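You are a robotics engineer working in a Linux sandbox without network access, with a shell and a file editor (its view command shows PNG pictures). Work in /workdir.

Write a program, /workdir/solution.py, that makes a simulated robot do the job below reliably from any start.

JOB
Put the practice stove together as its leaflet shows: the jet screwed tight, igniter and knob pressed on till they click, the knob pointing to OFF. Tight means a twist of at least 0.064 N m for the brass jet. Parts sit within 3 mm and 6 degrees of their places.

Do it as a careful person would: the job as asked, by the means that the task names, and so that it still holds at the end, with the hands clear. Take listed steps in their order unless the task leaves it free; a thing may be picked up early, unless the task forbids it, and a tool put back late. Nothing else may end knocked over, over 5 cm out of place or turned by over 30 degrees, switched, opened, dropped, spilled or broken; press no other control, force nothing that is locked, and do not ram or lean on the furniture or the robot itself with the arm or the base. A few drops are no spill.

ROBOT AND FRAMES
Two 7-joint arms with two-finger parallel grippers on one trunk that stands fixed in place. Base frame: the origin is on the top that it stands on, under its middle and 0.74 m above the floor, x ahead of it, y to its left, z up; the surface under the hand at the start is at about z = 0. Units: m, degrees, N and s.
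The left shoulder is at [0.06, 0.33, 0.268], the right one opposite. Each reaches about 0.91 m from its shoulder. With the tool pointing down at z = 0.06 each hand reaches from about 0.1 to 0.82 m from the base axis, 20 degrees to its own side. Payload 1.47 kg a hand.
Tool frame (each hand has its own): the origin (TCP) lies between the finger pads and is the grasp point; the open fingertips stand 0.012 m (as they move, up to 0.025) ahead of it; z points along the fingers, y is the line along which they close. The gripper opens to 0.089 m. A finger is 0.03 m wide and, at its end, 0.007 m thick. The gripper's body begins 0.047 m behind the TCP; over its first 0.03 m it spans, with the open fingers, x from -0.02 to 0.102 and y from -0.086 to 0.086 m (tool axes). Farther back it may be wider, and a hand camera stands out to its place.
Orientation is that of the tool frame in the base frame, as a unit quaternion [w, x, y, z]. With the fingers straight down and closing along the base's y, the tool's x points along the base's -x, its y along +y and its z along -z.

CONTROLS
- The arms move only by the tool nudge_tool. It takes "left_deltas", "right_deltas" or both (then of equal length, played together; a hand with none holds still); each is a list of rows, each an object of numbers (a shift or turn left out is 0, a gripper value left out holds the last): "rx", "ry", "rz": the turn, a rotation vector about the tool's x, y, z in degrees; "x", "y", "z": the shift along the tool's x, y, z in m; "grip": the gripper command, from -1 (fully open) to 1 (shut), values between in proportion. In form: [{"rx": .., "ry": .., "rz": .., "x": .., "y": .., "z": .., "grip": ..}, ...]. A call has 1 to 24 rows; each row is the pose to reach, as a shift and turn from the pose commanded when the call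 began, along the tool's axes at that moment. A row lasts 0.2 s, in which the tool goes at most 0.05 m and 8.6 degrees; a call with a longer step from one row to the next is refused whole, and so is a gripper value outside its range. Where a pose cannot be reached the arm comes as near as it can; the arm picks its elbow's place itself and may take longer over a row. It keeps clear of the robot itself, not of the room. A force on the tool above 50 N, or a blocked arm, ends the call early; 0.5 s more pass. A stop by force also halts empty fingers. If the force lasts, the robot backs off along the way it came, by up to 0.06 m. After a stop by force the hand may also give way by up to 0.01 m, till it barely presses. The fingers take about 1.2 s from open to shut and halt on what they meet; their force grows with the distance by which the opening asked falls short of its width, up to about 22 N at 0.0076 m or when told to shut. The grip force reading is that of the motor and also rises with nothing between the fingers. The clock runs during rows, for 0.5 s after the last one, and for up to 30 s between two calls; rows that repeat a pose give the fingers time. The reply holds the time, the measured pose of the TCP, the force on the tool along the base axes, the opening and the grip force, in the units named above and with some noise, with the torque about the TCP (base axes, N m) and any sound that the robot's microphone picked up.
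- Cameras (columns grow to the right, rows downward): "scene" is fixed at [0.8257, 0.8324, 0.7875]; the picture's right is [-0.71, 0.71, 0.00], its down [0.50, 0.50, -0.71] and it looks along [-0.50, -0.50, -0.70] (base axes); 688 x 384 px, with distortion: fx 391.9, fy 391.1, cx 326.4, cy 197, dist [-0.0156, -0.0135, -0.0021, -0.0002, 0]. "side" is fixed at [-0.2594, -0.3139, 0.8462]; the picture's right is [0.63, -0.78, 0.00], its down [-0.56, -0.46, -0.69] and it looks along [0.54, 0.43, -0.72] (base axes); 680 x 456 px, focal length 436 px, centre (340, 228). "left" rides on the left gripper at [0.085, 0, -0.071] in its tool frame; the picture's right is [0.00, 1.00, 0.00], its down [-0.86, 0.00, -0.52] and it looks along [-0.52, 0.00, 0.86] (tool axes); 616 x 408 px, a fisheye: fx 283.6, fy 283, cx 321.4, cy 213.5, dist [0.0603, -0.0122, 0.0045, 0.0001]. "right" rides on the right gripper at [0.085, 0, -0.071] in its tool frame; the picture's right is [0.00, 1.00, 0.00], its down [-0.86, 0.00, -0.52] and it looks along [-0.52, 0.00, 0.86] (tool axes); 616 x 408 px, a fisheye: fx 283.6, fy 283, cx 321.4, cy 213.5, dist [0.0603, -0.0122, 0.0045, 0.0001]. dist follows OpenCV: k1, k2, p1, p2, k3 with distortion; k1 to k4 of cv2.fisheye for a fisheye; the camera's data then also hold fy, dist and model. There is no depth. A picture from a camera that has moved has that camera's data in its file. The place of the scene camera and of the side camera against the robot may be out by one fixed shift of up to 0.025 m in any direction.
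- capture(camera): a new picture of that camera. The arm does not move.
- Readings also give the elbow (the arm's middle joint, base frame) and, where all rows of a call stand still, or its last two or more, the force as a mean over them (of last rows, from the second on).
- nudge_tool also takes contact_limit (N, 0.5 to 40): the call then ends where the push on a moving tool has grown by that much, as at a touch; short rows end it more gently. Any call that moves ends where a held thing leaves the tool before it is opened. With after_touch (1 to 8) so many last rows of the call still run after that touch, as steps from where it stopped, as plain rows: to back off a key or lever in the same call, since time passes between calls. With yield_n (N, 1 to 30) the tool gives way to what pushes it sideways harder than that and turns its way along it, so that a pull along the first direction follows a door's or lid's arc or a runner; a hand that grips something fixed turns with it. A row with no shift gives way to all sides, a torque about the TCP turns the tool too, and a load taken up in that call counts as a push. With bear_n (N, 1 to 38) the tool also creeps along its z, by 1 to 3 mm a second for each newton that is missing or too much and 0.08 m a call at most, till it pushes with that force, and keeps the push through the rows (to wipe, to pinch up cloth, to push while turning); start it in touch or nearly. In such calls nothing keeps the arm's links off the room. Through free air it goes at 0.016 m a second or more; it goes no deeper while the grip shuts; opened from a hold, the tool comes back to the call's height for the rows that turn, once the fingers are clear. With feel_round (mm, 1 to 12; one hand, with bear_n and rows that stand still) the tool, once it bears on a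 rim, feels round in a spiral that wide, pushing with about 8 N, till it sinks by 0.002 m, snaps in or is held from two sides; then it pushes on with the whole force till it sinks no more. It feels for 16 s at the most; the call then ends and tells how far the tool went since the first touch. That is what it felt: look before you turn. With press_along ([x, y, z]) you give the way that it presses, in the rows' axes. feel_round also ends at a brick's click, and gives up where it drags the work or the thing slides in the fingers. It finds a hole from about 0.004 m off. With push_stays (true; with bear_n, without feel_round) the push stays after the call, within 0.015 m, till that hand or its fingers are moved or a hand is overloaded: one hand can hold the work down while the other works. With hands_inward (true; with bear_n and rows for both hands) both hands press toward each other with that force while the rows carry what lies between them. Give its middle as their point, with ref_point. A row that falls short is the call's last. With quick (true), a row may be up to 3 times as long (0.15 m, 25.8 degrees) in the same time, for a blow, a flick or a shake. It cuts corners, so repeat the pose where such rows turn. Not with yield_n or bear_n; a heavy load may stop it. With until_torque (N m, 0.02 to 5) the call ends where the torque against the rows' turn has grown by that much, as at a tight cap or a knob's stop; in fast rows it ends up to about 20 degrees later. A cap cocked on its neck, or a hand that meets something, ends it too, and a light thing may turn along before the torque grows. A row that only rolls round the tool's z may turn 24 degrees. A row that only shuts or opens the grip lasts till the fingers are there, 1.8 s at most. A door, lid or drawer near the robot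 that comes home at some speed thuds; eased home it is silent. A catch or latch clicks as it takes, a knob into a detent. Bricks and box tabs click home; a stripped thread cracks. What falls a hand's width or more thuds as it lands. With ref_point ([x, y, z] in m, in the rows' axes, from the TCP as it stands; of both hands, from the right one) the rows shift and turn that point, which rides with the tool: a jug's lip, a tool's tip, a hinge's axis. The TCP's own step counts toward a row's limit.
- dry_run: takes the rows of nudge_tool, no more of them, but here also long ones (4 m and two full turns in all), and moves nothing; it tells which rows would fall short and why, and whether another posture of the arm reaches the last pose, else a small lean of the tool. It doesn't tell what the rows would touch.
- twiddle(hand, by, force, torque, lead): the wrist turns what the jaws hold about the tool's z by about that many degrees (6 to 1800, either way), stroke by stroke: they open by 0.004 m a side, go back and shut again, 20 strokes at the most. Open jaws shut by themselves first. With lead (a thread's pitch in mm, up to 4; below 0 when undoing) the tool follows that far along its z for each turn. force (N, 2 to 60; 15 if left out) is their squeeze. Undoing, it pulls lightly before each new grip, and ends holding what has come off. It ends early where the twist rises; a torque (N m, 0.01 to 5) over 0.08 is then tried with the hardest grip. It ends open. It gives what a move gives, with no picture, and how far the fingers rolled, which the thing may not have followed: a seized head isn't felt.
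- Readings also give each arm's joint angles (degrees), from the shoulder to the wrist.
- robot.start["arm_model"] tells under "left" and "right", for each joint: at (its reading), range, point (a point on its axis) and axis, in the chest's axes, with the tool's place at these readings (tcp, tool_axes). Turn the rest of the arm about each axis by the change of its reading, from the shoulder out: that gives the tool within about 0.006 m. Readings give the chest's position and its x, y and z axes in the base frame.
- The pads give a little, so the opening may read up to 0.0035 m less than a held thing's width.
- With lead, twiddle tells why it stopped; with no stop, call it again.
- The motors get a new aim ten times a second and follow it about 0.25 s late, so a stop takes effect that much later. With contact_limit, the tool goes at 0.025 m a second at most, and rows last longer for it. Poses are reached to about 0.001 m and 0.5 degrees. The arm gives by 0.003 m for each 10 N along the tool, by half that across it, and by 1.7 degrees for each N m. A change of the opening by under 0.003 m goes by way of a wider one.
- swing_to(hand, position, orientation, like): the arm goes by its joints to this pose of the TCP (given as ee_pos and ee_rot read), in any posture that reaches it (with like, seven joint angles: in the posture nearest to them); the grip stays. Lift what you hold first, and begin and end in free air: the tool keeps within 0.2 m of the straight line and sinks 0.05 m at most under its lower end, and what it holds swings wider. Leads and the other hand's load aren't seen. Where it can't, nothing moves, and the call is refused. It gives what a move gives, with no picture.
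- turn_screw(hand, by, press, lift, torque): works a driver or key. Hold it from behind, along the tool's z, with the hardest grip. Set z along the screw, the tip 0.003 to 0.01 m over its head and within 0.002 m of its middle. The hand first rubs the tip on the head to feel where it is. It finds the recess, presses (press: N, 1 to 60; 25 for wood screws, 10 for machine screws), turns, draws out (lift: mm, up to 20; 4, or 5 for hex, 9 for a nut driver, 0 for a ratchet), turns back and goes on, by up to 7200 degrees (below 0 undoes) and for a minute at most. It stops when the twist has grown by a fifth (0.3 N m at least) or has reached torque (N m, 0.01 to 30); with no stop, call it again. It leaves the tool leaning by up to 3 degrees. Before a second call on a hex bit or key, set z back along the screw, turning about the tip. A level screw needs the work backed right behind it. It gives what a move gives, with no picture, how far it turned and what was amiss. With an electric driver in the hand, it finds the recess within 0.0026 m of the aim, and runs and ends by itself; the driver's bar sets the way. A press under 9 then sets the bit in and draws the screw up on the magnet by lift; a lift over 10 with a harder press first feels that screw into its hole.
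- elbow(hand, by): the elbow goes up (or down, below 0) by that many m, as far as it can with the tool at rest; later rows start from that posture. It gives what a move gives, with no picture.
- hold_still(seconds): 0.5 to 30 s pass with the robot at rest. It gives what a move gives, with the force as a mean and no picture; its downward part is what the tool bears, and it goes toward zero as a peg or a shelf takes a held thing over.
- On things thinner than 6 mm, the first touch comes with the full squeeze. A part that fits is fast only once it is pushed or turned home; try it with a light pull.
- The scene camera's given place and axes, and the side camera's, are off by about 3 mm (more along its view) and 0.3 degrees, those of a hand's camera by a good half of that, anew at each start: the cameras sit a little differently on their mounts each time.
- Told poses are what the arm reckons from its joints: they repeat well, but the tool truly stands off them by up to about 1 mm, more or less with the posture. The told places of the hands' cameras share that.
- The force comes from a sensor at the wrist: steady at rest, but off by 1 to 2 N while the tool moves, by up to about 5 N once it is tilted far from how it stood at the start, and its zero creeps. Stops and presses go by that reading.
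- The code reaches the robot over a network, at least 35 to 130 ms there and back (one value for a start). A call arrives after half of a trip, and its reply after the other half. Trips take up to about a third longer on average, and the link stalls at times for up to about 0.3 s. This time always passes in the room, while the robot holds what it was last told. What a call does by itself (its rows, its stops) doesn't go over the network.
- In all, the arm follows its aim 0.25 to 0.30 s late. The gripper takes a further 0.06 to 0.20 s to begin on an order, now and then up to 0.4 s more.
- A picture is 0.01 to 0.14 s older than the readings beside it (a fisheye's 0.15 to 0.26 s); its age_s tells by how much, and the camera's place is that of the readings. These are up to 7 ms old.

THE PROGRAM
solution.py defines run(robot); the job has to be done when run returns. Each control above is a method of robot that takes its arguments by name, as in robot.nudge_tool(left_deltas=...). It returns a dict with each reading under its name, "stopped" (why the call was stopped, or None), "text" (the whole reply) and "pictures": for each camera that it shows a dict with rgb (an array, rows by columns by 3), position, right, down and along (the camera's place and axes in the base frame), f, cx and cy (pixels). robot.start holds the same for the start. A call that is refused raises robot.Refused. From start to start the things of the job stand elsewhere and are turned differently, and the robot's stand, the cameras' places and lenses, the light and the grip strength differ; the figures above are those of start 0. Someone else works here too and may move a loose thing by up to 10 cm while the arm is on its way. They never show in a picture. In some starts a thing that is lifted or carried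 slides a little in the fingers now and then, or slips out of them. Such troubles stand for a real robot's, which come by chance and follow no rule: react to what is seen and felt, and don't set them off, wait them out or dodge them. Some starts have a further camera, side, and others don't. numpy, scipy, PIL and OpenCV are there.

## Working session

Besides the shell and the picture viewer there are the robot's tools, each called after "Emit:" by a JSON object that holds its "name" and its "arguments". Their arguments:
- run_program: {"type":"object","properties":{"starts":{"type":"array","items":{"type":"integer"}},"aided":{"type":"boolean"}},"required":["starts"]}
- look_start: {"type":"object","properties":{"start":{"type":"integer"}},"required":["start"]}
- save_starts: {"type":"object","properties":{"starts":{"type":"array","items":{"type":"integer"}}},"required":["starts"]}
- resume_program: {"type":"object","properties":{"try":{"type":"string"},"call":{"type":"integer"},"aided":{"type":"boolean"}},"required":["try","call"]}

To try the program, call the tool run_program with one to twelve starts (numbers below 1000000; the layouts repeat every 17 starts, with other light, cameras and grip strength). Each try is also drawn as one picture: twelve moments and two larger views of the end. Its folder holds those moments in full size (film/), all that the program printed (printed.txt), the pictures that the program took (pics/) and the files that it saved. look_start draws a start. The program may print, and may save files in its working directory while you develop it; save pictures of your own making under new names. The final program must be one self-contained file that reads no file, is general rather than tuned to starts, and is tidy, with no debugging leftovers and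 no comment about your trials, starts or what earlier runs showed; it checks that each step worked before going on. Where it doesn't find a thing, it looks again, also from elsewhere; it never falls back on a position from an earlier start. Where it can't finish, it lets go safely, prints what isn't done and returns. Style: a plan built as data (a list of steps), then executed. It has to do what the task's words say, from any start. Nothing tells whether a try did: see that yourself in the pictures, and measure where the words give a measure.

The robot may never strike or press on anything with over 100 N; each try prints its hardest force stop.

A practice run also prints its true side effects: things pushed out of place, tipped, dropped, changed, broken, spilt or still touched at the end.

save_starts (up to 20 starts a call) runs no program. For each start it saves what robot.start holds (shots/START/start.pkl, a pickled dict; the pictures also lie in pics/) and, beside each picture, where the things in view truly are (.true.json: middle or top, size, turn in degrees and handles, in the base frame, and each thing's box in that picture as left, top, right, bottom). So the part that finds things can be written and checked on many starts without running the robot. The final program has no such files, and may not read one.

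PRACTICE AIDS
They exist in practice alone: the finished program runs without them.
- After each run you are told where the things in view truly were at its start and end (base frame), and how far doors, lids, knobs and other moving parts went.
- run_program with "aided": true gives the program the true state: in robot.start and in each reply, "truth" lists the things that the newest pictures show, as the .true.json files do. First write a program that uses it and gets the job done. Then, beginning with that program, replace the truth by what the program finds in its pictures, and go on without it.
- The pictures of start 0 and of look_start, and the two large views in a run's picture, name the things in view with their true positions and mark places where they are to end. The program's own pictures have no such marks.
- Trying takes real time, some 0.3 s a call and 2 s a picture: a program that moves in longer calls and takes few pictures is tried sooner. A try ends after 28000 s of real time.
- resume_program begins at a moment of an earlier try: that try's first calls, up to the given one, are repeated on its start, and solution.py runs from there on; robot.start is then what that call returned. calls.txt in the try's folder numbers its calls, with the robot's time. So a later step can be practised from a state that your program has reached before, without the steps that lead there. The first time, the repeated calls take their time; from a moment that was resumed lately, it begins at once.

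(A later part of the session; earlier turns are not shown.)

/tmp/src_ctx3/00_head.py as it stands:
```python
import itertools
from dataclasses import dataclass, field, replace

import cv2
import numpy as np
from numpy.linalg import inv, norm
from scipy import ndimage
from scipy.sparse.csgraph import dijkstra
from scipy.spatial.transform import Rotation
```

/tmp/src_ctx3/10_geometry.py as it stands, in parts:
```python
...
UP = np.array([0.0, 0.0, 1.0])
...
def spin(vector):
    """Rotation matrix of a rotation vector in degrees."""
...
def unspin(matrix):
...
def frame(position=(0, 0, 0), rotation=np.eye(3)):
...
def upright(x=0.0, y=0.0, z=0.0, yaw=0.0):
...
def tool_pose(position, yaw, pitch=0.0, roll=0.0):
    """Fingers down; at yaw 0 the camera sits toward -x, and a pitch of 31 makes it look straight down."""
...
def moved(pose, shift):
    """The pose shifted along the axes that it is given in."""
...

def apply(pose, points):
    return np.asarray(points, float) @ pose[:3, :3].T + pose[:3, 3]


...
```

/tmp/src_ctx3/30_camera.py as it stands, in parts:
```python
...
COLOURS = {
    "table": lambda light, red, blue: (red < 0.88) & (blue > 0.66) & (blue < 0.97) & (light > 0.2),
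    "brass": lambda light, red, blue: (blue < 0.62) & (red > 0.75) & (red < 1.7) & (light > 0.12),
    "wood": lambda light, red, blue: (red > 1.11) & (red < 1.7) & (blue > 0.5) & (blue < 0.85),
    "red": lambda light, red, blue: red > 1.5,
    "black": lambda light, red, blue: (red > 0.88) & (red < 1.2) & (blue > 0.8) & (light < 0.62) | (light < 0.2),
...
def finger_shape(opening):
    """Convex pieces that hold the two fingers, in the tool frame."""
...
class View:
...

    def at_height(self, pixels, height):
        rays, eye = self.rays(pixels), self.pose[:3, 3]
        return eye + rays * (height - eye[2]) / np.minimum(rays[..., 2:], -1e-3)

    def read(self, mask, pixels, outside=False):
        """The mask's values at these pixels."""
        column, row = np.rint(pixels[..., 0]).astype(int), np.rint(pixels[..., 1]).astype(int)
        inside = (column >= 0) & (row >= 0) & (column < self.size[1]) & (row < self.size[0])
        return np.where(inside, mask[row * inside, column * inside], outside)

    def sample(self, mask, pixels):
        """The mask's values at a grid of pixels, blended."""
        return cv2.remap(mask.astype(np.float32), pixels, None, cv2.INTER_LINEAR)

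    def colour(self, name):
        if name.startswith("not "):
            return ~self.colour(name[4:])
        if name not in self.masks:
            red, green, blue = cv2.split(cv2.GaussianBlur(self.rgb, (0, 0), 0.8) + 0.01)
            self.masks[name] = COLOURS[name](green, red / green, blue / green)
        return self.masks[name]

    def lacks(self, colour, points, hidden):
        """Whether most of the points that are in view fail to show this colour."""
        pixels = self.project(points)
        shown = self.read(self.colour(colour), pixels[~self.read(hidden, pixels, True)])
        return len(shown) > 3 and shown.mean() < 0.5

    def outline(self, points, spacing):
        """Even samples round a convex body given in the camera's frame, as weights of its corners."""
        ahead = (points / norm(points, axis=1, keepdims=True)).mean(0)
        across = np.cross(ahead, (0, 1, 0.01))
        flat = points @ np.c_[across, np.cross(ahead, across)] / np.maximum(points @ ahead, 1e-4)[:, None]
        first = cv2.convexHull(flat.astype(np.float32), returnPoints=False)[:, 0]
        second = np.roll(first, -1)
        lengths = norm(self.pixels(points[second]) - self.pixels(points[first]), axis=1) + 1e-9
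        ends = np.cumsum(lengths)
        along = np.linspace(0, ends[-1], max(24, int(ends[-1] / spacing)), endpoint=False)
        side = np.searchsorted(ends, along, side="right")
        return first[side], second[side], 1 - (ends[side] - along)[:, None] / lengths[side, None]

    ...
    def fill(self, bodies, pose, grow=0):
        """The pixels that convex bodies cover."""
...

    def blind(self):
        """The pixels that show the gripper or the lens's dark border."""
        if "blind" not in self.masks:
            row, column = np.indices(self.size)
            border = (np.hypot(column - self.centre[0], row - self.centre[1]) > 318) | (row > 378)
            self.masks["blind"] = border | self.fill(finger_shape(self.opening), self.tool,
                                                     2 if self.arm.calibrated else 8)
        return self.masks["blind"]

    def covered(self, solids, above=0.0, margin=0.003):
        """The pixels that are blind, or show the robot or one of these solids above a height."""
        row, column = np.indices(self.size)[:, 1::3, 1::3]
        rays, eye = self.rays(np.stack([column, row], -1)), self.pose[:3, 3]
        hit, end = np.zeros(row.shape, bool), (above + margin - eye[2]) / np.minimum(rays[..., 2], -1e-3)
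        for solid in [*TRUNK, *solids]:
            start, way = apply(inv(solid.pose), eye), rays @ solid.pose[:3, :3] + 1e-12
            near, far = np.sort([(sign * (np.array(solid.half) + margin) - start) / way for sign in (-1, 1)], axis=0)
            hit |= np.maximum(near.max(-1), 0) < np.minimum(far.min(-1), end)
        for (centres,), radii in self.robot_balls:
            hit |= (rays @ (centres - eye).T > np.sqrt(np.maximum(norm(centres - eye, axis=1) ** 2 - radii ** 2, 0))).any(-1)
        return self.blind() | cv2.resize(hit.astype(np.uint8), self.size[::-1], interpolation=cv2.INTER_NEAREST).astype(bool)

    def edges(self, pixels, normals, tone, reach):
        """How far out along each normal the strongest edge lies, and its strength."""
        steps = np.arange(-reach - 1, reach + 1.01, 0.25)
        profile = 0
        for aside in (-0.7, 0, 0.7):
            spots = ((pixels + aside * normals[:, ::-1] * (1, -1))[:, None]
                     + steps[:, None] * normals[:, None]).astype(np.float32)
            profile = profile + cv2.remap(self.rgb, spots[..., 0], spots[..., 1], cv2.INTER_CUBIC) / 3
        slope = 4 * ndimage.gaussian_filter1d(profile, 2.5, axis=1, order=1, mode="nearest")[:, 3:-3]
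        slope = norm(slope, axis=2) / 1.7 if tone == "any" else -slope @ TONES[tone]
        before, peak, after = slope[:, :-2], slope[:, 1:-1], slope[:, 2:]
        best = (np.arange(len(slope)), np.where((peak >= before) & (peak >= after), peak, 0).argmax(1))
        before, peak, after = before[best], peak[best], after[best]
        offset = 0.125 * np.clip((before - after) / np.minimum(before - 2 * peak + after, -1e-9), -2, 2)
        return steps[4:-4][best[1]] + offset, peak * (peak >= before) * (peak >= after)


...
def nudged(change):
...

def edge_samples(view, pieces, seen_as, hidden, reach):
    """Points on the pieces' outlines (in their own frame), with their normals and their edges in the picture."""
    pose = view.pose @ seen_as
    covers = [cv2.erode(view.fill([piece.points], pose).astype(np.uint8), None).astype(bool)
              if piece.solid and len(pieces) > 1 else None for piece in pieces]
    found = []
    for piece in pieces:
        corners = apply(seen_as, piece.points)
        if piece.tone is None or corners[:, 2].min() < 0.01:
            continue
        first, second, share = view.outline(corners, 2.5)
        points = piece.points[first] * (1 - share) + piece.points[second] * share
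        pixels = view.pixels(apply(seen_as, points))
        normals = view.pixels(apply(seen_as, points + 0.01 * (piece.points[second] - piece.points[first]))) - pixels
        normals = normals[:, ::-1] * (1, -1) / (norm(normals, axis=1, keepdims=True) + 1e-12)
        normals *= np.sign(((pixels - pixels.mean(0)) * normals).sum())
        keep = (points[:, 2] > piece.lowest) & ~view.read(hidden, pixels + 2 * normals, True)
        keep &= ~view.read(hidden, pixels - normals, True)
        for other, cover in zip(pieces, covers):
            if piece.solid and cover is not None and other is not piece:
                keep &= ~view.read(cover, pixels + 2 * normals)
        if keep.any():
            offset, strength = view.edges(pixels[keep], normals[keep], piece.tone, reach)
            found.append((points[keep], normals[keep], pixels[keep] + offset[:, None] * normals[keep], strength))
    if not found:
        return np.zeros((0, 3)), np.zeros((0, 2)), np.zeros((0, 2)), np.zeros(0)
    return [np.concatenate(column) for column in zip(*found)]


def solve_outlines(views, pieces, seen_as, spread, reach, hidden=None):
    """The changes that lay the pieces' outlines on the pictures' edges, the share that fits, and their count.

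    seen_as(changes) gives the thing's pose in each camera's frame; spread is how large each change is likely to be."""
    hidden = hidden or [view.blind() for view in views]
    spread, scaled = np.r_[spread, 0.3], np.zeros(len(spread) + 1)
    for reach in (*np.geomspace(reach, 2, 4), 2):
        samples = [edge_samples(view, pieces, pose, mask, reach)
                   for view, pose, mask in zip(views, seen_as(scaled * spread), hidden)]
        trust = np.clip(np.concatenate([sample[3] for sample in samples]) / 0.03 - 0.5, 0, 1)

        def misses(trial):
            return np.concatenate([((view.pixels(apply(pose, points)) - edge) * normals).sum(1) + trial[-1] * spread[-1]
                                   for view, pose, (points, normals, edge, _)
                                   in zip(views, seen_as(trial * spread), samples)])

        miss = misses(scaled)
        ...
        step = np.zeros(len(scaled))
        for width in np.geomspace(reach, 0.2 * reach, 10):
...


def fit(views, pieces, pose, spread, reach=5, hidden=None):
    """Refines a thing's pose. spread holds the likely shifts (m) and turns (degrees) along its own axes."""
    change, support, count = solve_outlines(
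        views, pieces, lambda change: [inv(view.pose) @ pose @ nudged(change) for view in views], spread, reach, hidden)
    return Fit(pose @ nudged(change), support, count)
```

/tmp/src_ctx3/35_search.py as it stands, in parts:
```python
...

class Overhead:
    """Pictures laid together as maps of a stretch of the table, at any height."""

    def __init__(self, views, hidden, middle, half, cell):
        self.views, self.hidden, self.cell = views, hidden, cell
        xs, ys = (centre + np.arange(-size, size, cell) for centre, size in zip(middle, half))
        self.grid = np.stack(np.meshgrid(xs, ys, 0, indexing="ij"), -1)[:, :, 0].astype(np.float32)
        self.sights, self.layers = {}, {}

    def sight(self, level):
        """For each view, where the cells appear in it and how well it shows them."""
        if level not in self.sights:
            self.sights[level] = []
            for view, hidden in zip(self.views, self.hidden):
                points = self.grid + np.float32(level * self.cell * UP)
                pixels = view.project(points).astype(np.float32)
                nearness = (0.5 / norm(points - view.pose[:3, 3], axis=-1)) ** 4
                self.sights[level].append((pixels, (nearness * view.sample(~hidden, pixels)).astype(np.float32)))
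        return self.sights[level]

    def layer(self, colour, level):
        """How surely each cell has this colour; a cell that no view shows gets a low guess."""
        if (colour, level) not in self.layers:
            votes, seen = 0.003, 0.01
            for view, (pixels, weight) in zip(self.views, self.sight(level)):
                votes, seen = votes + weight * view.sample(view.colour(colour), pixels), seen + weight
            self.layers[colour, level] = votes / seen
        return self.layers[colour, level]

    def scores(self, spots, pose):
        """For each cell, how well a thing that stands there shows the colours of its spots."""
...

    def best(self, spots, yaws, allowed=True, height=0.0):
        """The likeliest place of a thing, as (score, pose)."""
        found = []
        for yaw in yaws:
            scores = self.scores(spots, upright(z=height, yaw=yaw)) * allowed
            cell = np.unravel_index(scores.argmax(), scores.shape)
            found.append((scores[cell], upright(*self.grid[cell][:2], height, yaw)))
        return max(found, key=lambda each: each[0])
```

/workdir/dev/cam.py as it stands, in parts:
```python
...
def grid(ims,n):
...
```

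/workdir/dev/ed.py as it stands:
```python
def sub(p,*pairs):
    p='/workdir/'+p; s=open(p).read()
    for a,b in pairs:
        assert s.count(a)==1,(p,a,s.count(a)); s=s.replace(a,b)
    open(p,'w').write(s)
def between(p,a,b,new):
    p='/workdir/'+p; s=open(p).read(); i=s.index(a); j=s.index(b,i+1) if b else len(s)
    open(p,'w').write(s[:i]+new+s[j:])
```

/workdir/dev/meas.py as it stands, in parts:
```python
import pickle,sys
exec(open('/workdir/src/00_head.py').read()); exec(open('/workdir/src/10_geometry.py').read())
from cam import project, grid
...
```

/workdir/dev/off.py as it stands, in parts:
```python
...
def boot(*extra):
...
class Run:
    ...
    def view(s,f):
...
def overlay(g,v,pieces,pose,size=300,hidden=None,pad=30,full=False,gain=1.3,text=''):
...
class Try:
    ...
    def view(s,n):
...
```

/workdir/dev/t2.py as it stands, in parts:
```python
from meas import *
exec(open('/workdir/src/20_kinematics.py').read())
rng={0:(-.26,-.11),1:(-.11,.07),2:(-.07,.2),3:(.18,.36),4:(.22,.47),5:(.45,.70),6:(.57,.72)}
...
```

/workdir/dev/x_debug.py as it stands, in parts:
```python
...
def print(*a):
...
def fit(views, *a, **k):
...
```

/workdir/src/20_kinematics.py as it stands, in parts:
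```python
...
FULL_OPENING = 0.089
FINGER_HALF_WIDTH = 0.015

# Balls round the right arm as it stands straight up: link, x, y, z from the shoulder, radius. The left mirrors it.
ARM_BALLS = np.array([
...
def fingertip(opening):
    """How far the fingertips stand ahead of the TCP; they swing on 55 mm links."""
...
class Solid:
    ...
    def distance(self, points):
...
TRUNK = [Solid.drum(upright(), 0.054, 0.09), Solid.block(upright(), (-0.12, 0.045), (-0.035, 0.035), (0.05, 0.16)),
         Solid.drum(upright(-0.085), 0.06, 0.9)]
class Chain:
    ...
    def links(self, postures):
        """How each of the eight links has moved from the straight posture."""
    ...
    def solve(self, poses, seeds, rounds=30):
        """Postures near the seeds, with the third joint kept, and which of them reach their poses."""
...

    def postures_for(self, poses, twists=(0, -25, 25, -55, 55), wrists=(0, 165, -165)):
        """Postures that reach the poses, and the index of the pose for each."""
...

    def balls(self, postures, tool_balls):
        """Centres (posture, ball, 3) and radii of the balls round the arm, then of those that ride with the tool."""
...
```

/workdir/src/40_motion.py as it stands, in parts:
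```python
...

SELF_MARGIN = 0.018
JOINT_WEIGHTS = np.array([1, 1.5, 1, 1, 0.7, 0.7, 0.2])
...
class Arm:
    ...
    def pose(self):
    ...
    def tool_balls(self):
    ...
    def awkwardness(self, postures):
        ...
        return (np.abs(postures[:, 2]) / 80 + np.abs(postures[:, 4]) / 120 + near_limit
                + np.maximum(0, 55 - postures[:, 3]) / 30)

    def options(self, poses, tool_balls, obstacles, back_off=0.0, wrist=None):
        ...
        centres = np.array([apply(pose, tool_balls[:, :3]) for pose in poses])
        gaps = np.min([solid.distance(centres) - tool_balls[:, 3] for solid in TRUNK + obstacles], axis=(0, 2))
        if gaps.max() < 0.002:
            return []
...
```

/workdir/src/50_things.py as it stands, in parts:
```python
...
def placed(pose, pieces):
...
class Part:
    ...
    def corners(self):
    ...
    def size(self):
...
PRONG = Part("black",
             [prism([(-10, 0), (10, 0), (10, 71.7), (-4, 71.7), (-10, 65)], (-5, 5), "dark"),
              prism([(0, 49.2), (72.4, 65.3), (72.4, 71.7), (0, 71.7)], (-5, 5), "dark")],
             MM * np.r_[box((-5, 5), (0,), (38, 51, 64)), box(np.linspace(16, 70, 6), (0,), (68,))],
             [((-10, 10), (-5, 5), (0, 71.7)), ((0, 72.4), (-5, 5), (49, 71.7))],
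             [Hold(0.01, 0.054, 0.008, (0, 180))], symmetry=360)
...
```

```bash
cd /workdir/dev; cat > s3.py <<'E'
from off import *
import cv2,numpy as np
g=boot(); globals().update(g); np.set_printoptions(precision=1,suppress=True,linewidth=200)
t=Try(g,'018_start44'); v0=t.view(70); P=v0.poses['pan prong 1']; grip=inv(P)@v0.tool
v=t.view(72); pads=frame((0,0,fingertip(.01)-.005)); pieces=placed(inv(grip@pads),PRONG.pieces)
T=[x for x in v.r['truth'] if x['name']=='pan prong']; T=min(T,key=lambda x:norm(np.array(x['centre'])-v.tool[:3,3])); print(T)
ims=[]
for dz in (0,4,8,12,16):
  for p in (-8,0,8):
    t0=time.time()
    f=fit([v],pieces,v.tool@pads@frame((0,0,dz*.001),spin((0,p,0))),(0.003,0.0005,0.003,.6,4,.3),6)
    d=inv(v.tool@pads)@f.pose; pose=f.pose@inv(grip@pads); mid=(PRONG.corners.min(0)+PRONG.corners.max(0))/2
    print(dz,p,'%.2f/%d'%(f.support,f.count),d[:3,3]*1000,unspin(d[:3,:3]),(np.array(T['centre'])-apply(pose,mid))*1000,'%.2fs'%(time.time()-t0))
    if p==0: ims.append(overlay(g,v,PRONG.pieces,pose,360))
cv2.imwrite('/workdir/v/a.png',np.hstack(ims))
E
python3 s3.py
```

```text
{'name': 'pan prong', 'centre': [0.377, 0.088, 0.147], 'size': [0.083, 0.01, 0.074], 'yaw': 45.0, 'tilt': 6, 'foot_top_z': [0.106, 0.188]}
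0 -8 0.79/114 [-0.8 -0.4  7.1] [  1.2 -12.    0.3] [-3.8 -2.6 -6.6] 0.03s
0 0 0.82/98 [-3.4 -0.   8. ] [-0.  -8.7  0.1] [-4.  -4.  -6.7] 0.01s
0 8 0.80/90 [-5.2  0.   9.6] [ 0.  -4.9  0. ] [-4.1 -4.1 -6.5] 0.02s
4 -8 0.82/113 [-2.  -0.3  9.6] [  1.2 -10.    0.3] [-4.  -2.8 -4.7] 0.01s
4 0 0.84/116 [-1.2 -0.4 10.8] [ 1.4 -7.4  0.2] [-2.7 -1.4 -4.4] 0.01s
4 8 0.78/90 [-4.8  0.  12. ] [ 0. -3. -0.] [-3.2 -3.2 -4.8] 0.01s
8 -8 0.86/123 [ 0.9 -0.3 11.9] [ 1.3 -9.2  0.3] [-1.7 -0.6 -2.7] 0.02s
8 0 0.85/117 [-0.9 -0.3 13. ] [ 1.4 -6.1  0.2] [-2.1 -0.8 -2.6] 0.02s
8 8 0.77/93 [-3.5  0.  14.4] [ 0.1 -1.6 -0. ] [-2.  -1.9 -2.9] 0.02s
12 -8 0.95/128 [ 1.8 -0.3 15.9] [ 1.4 -6.7  0.2] [-0.3  0.9  0.5] 0.02s
12 0 0.90/125 [ 1.5 -0.3 15.9] [ 1.5 -4.8  0.2] [ 0.   1.3 -0.3] 0.02s
12 8 0.78/103 [-2.3  0.  16.9] [ 0.2 -0.4  0. ] [-0.8 -0.6 -0.9] 0.02s
16 -8 0.97/128 [ 1.6 -0.3 16.2] [ 1.4 -7.1  0.2] [-0.6  0.6  1. ] 0.02s
16 0 0.90/123 [ 0.2 -0.3 17.2] [ 1.5 -4.1  0.2] [-0.7  0.6  0.8] 0.02s
16 8 0.90/121 [-0.9 -0.3 18. ] [ 1.6 -1.3  0.1] [-0.7  0.7  0.5] 0.02s
```

```bash
cd /workdir/dev; cp -r ../src ../v/src_v1; python3 - <<'E'
from off import *
import numpy as np
g=boot(); globals().update(g); np.set_printoptions(precision=3,suppress=True,linewidth=200)
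t=Try(g,'018_start44')
for a in t.rig.arms: print(a.chain.axes.T, '\n', (a.chain.points-a.chain.shoulder).T, '\n', a.chain.tcp[:3,:3], a.chain.tcp[:3,3]-a.chain.shoulder)
E
```

```text
[[ 0.  0.  0.  0. -0.  0.  0.]
 [ 0.  1.  0.  1. -0.  1.  0.]
 [-1.  0. -1. -0. -1.  0. -1.]] 
 [[ 0.     0.    -0.     0.053 -0.025 -0.025 -0.101]
 [ 0.     0.     0.    -0.    -0.    -0.     0.   ]
 [ 0.     0.     0.293  0.293  0.636  0.636  0.733]] 
 [[-1. -0. -0.]
 [ 0. -1. -0.]
 [-0. -0.  1.]] [-0.101  0.     0.882]
[[ 0.  0. -0.  0. -0.  0. -0.]
 [ 0.  1. -0.  1.  0.  1.  0.]
 [ 1.  0.  1. -0.  1. -0.  1.]] 
 [[ 0.    -0.     0.     0.053 -0.025 -0.025 -0.101]
 [ 0.     0.     0.     0.     0.     0.    -0.   ]
 [ 0.     0.     0.293  0.293  0.636  0.636  0.732]] 
 [[-1. -0. -0.]
 [ 0. -1.  0.]
 [-0.  0.  1.]] [-0.101 -0.     0.882]
```

```bash
cd /workdir/dev; cat > e1.py <<'E'
from ed import *
sub('src/00_head.py',("from scipy.spatial.transform import Rotation","from scipy.spatial import ConvexHull\nfrom scipy.spatial.transform import Rotation"))
sub('src/10_geometry.py',("def apply(pose, points):",'''def drawn_back(tool, rise=0.0):
    """A leaning tool drawn back along its fingers, then raised."""
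    return moved(tool, rise * UP - 0.025 * norm(tool[:2, 2]) * tool[:3, 2])


def apply(pose, points):'''))
between('src/20_kinematics.py','    def postures_for(','    def balls(self, postures','''    def postures_for(self, poses, twists=(0, -25, 25, -55, 55)):
        """Postures that reach the poses, with the wrist bent either way, and the index of the pose for each."""
        index = np.repeat(np.arange(len(poses)), 2 * len(twists))
        twist, flip = np.tile(np.array(list(itertools.product(twists, (0, 1)))).T, len(poses))
        poses = np.array(poses)[index]
        wrist = poses[:, :3, 3] - 0.246 * poses[:, :3, 2] - self.shoulder
        wrist[:, :2] *= 1 + 0.076 * (2 * flip - 1)[:, None] * poses[:, 2:3, 2] / norm(wrist[:, :2], axis=1, keepdims=True)
        bend = np.arccos(np.clip(((wrist ** 2).sum(1) - UPPER_ARM ** 2 - FOREARM ** 2) / (2 * UPPER_ARM * FOREARM), -1, 1))
        lean = (np.arctan2(norm(wrist[:, :2], axis=1), wrist[:, 2])
                - np.arctan2(FOREARM * np.sin(bend), UPPER_ARM + FOREARM * np.cos(bend)))
        seeds = np.zeros((len(index), 7))
        seeds[:, :4] = np.c_[self.sense * np.degrees(np.arctan2(wrist[:, 1], wrist[:, 0])) - twist,
                             np.degrees(lean) - 10, twist, np.degrees(bend) + 23]
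        rest = self.links(seeds)[:, 4, :3, :3].transpose(0, 2, 1) @ poses[:, :3, :3] @ self.tcp[:3, :3].T
        seeds[:, 4] = self.sense * np.degrees(np.arctan2(rest[:, 1, 2], rest[:, 0, 2])) + 180 * flip
        seeds[:, 5] = np.degrees(np.arccos(np.clip(rest[:, 2, 2], -1, 1))) * (1 - 2 * flip)
        seeds[:, 6] = self.sense * np.degrees(np.arctan2(rest[:, 2, 1], -rest[:, 2, 0])) + 180 * flip
        postures, good = self.solve(poses, seeds)
        return postures[good], index[good]

''')
sub('src/20_kinematics.py',("FINGER_HALF_WIDTH = 0.015\n","FINGER_HALF_WIDTH = 0.015\nUPPER_ARM, FOREARM = 0.298, 0.351\n"))
E
cat > k2.py <<'E'
from off import *
import numpy as np
g=boot(); globals().update(g); np.set_printoptions(precision=1,suppress=True,linewidth=200)
t=Try(g,'018_start44'); rng=np.random.default_rng(0)
for pitch in (0,31,-20,45,90):
  poses=[tool_pose((rng.uniform(0,.7),rng.uniform(-.3,.7),rng.uniform(.03,.3)),rng.uniform(0,360),pitch) for _ in range(400)]
  a=t.rig.arms[0]; t0=time.time(); q,i=a.chain.postures_for(poses)
  print(pitch,len(q),len(set(i)),len(set(i[q[:,5]>0])),len(set(i[q[:,5]<0])),'%.1fs'%(time.time()-t0))
E
python3 k2.py; python3 e1.py; python3 k2.py
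```

```text
0 2817 365 352 210 1.0s
31 3441 357 334 254 0.9s
-20 3408 359 343 261 1.0s
45 3020 327 306 227 1.0s
90 2062 304 288 181 1.0s
0 2176 364 352 209 0.6s
31 2452 353 335 250 0.7s
-20 2460 358 343 258 0.6s
45 2171 325 306 225 0.6s
90 1626 304 288 180 0.6s
```

```bash
cd /workdir/dev; cp ../v/src_v1/20_kinematics.py ../src/; cat > e2.py <<'E'
from ed import *
# ---- camera: depth instead of masks
between('src/30_camera.py','    def lacks(self','    def outline(self','''    def shows(self, depth, points, pixels):
        """Which of the points (in the camera's frame) nothing hides at these pixels."""
        return self.read(depth, pixels, 0) > norm(points, axis=-1) - 0.005

    def tints(self, colour, points, depth):
        """For those of the points that are in view, whether they show this colour."""
        points = apply(inv(self.pose), points)
        pixels = self.pixels(points)
        return self.read(self.colour(colour), pixels[self.shows(depth, points, pixels)])

''')
between('src/30_camera.py','    def blind(self)','    def edges(self','''    def blind(self):
        """The pixels that show the gripper or the lens's dark border."""
        row, column = np.indices(self.size)
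        border = (np.hypot(column - self.centre[0], row - self.centre[1]) > 318) | (row > 378)
        return border | self.fill(finger_shape(self.opening), self.tool, 2 if self.arm.calibrated else 8)

    def depth(self, solids=(), masked=False):
        """How far each pixel sees before it meets the robot or one of the solids; 0 where it is blind or masked."""
        row, column = np.indices(self.size)[:, 1::3, 1::3]
        rays, eye = self.rays(np.stack([column, row], -1)).astype(np.float32), self.pose[:3, 3]
        depth = np.full(row.shape, 9.0)
        for solid in [*TRUNK, *solids]:
            start, way = apply(inv(solid.pose), eye), rays @ solid.pose[:3, :3] + 1e-12
            half = np.add(solid.half, (0.003, 0.003, 0))
            near, far = np.sort([(-half - start) / way, (half - start) / way], axis=0)
            near = np.maximum(near.max(-1), 0)
            depth = np.minimum(depth, np.where(near < far.min(-1), near, 9))
        for (centres,), radii in self.robot_balls:
            for centre, radius in zip(centres - eye, radii):
                along = rays @ centre
                hit = along > np.sqrt(max(centre @ centre - radius ** 2, 0))
                depth[hit] = np.minimum(depth[hit], along[hit] - radius)
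        depth = cv2.resize(depth.astype(np.float32), self.size[::-1], interpolation=cv2.INTER_NEAREST)
        return depth * ~(self.blind() | masked)

''')
between('src/30_camera.py','    def at_height(self','    def read(self','')
between('src/30_camera.py','    def sample(self','    def colour(self','')
sub('src/30_camera.py',
('def edge_samples(view, pieces, seen_as, hidden, reach):','def edge_samples(view, pieces, seen_as, depth, reach):'),
('''        keep = (points[:, 2] > piece.lowest) & ~view.read(hidden, pixels + 2 * normals, True)
        keep &= ~view.read(hidden, pixels - normals, True)
''','''        keep = points[:, 2] > piece.lowest
        for beside in (pixels + 2 * normals, pixels - normals):
            keep &= view.shows(depth, apply(seen_as, points), beside)
'''),
('def solve_outlines(views, pieces, seen_as, spread, reach, hidden=None):','def solve_outlines(views, depths, pieces, seen_as, spread, reach):'),
('    hidden = hidden or [view.blind() for view in views]\n',''),
('''edge_samples(view, pieces, pose, mask, reach)
                   for view, pose, mask in zip(views, seen_as(scaled * spread), hidden)]''','''edge_samples(view, pieces, pose, depth, reach)
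                   for view, pose, depth in zip(views, seen_as(scaled * spread), depths)]'''),
('def fit(views, pieces, pose, spread, reach=5, hidden=None):','def fit(views, depths, pieces, pose, spread, reach=6):'),
('''        views, pieces, lambda change: [inv(view.pose) @ pose @ nudged(change) for view in views], spread, reach, hidden)''',
 '''        views, depths, pieces, lambda change: [inv(view.pose) @ pose @ nudged(change) for view in views], spread, reach)'''),
('''        if name.startswith("not "):
            return ~self.colour(name[4:])
''','''        if name.startswith("not "):
            return ~self.colour(name[4:])
'''),
)
between('src/35_search.py','class Overhead:','    def scores(self','''class Overhead:
    """Pictures laid together as maps of a stretch of the table, at any height."""

    def __init__(self, views, depths, middle, half, cell):
        self.views, self.depths, self.cell = views, depths, cell
        xs, ys = (centre + np.arange(-size, size, cell) for centre, size in zip(middle, half))
        self.grid = np.stack(np.meshgrid(xs, ys, 0, indexing="ij"), -1)[:, :, 0].astype(np.float32)
        self.levels = {}

    def tally(self, level):
        """How well the views show each cell at this level, and their votes for each colour."""
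        seen, votes = 0, dict.fromkeys(COLOURS, 0)
        for view, depth in zip(self.views, self.depths):
            points = apply(inv(view.pose), self.grid + level * self.cell * UP).astype(np.float32)
            pixels = view.pixels(points).astype(np.float32)
            weight = (0.5 / norm(points, axis=-1)) ** 4 * view.shows(depth, points, pixels)
            seen = seen + weight
            for colour in votes:
                votes[colour] += weight * cv2.remap(view.colour(colour).astype(np.float32), pixels, None, cv2.INTER_LINEAR)
        return seen, votes

    def layer(self, colour, level):
        """How surely each cell has this colour; a cell that no view shows gets a low guess."""
        if level not in self.levels:
            self.levels[level] = self.tally(level)
        seen, votes = self.levels[level]
        return ((seen - votes[colour[4:]] if colour.startswith("not ") else votes[colour]) + 0.003) / (seen + 0.01)

''')
between('src/35_search.py','    def scores(self',None,'''    def best(self, spots, yaws, allowed=True, height=0.0):
        """The likeliest place of a thing whose spots show these colours, as (score, pose)."""
        (rows, columns), layers, found = self.grid.shape[:2], {}, []
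        for yaw in yaws:
            score = 1
            for colour, points in spots:
                total = np.zeros((rows, columns), np.float32)
                for row, column, level in np.rint(apply(upright(z=height, yaw=yaw), points) / self.cell).astype(int):
                    if (colour, level) not in layers:
                        layers[colour, level] = self.layer(colour, level)
                    part = layers[colour, level][max(row, 0):max(rows + row, 0), max(column, 0):max(columns + column, 0)]
                    total[max(-row, 0):, max(-column, 0):][:part.shape[0], :part.shape[1]] += part[:rows, :columns]
                score = score * total / len(points)
            score = cv2.GaussianBlur(score, (0, 0), 1) * allowed
            cell = np.unravel_index(score.argmax(), score.shape)
            found.append((score[cell], upright(*self.grid[cell][:2], height, yaw)))
        return max(found, key=lambda each: each[0])

    def tumble(self, colour, inside, outside, allowed, top):
        """The likeliest poses of a thing that may lie any way up, as (score, pose); a swarm of guesses climbs to them."""
        votes = np.stack([self.layer(colour, level) * allowed for level in range(int(top / self.cell))], -1)
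        votes, corner = np.pad(votes, 1), self.grid[0, 0] - self.cell
        middle, chance = inside.mean(0), np.random.default_rng(0)
        points = (np.r_[inside, outside] - middle).astype(np.float32)

        def score(turns, places):
            cells = (points @ turns.as_matrix().transpose(0, 2, 1) + (places - corner)[:, None]) / self.cell
            found = votes[tuple(np.clip(np.rint(cells).astype(int), 0, np.array(votes.shape) - 1).T)]
            return (found[:len(inside)] ** 2).mean(0) * (1 - found[len(inside):] ** 4).mean(0)

        odds = votes.ravel().astype(float) ** 8 + 1e-30
        anchors = np.c_[np.unravel_index(chance.choice(odds.size, 12000, p=odds / odds.sum()), votes.shape)]
        turns = Rotation.from_quat(chance.normal(size=(len(anchors), 4)))
        places = corner + anchors * self.cell - turns.apply(points[chance.integers(len(inside), size=len(anchors))])
        keep = np.argsort(-score(turns, places))[:150]
        for stride in np.geomspace(1, 0.08, 24):
            parents = np.repeat(keep, 30)
            noise = stride * chance.normal(size=(len(parents), 6)) * (np.arange(len(parents)) % 30 > 0)[:, None]
            turns = Rotation.from_rotvec(25 * noise[:, 3:], degrees=True) * turns[parents]
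            places = places[parents] + 0.15 * np.ptp(inside, axis=0).max() * noise[:, :3]
            scores = score(turns, places)
            keep = scores.reshape(-1, 30).argmax(1) + np.arange(0, len(scores), 30)
        return [(scores[each], frame(places[each], turns[each].as_matrix()) @ frame(-middle))
                for each in keep[np.argsort(-scores[keep])]]
''')
# ---- motion
sub('src/40_motion.py',
('SELF_MARGIN = 0.018','SELF_MARGIN = 0.024'),
('''        gaps = np.min([solid.distance(centres) - tool_balls[:, 3] for solid in TRUNK + obstacles], axis=(0, 2))
''','''        gaps = np.array([centres[..., 2], *(solid.distance(centres) for solid in TRUNK + obstacles)])
        gaps = (gaps - tool_balls[:, 3]).min((0, 2))
'''),
('''                + np.maximum(0, 55 - postures[:, 3]) / 30)''','''                + np.maximum(0, 55 - postures[:, 3]) / 30 + np.maximum(0, postures[:, 3] - 166) / 6)'''),
)
E
python3 e2.py; grep -n "FINGER_HALF_WIDTH\|at_height\|\.sample(" ../src/*.py
```

```text
../src/20_kinematics.py:4:FINGER_HALF_WIDTH = 0.015
../src/50_things.py:151:        tips = hold.tips + (FINGER_HALF_WIDTH - abs(aside)) * abs(np.sin(np.radians(pitch)))
```

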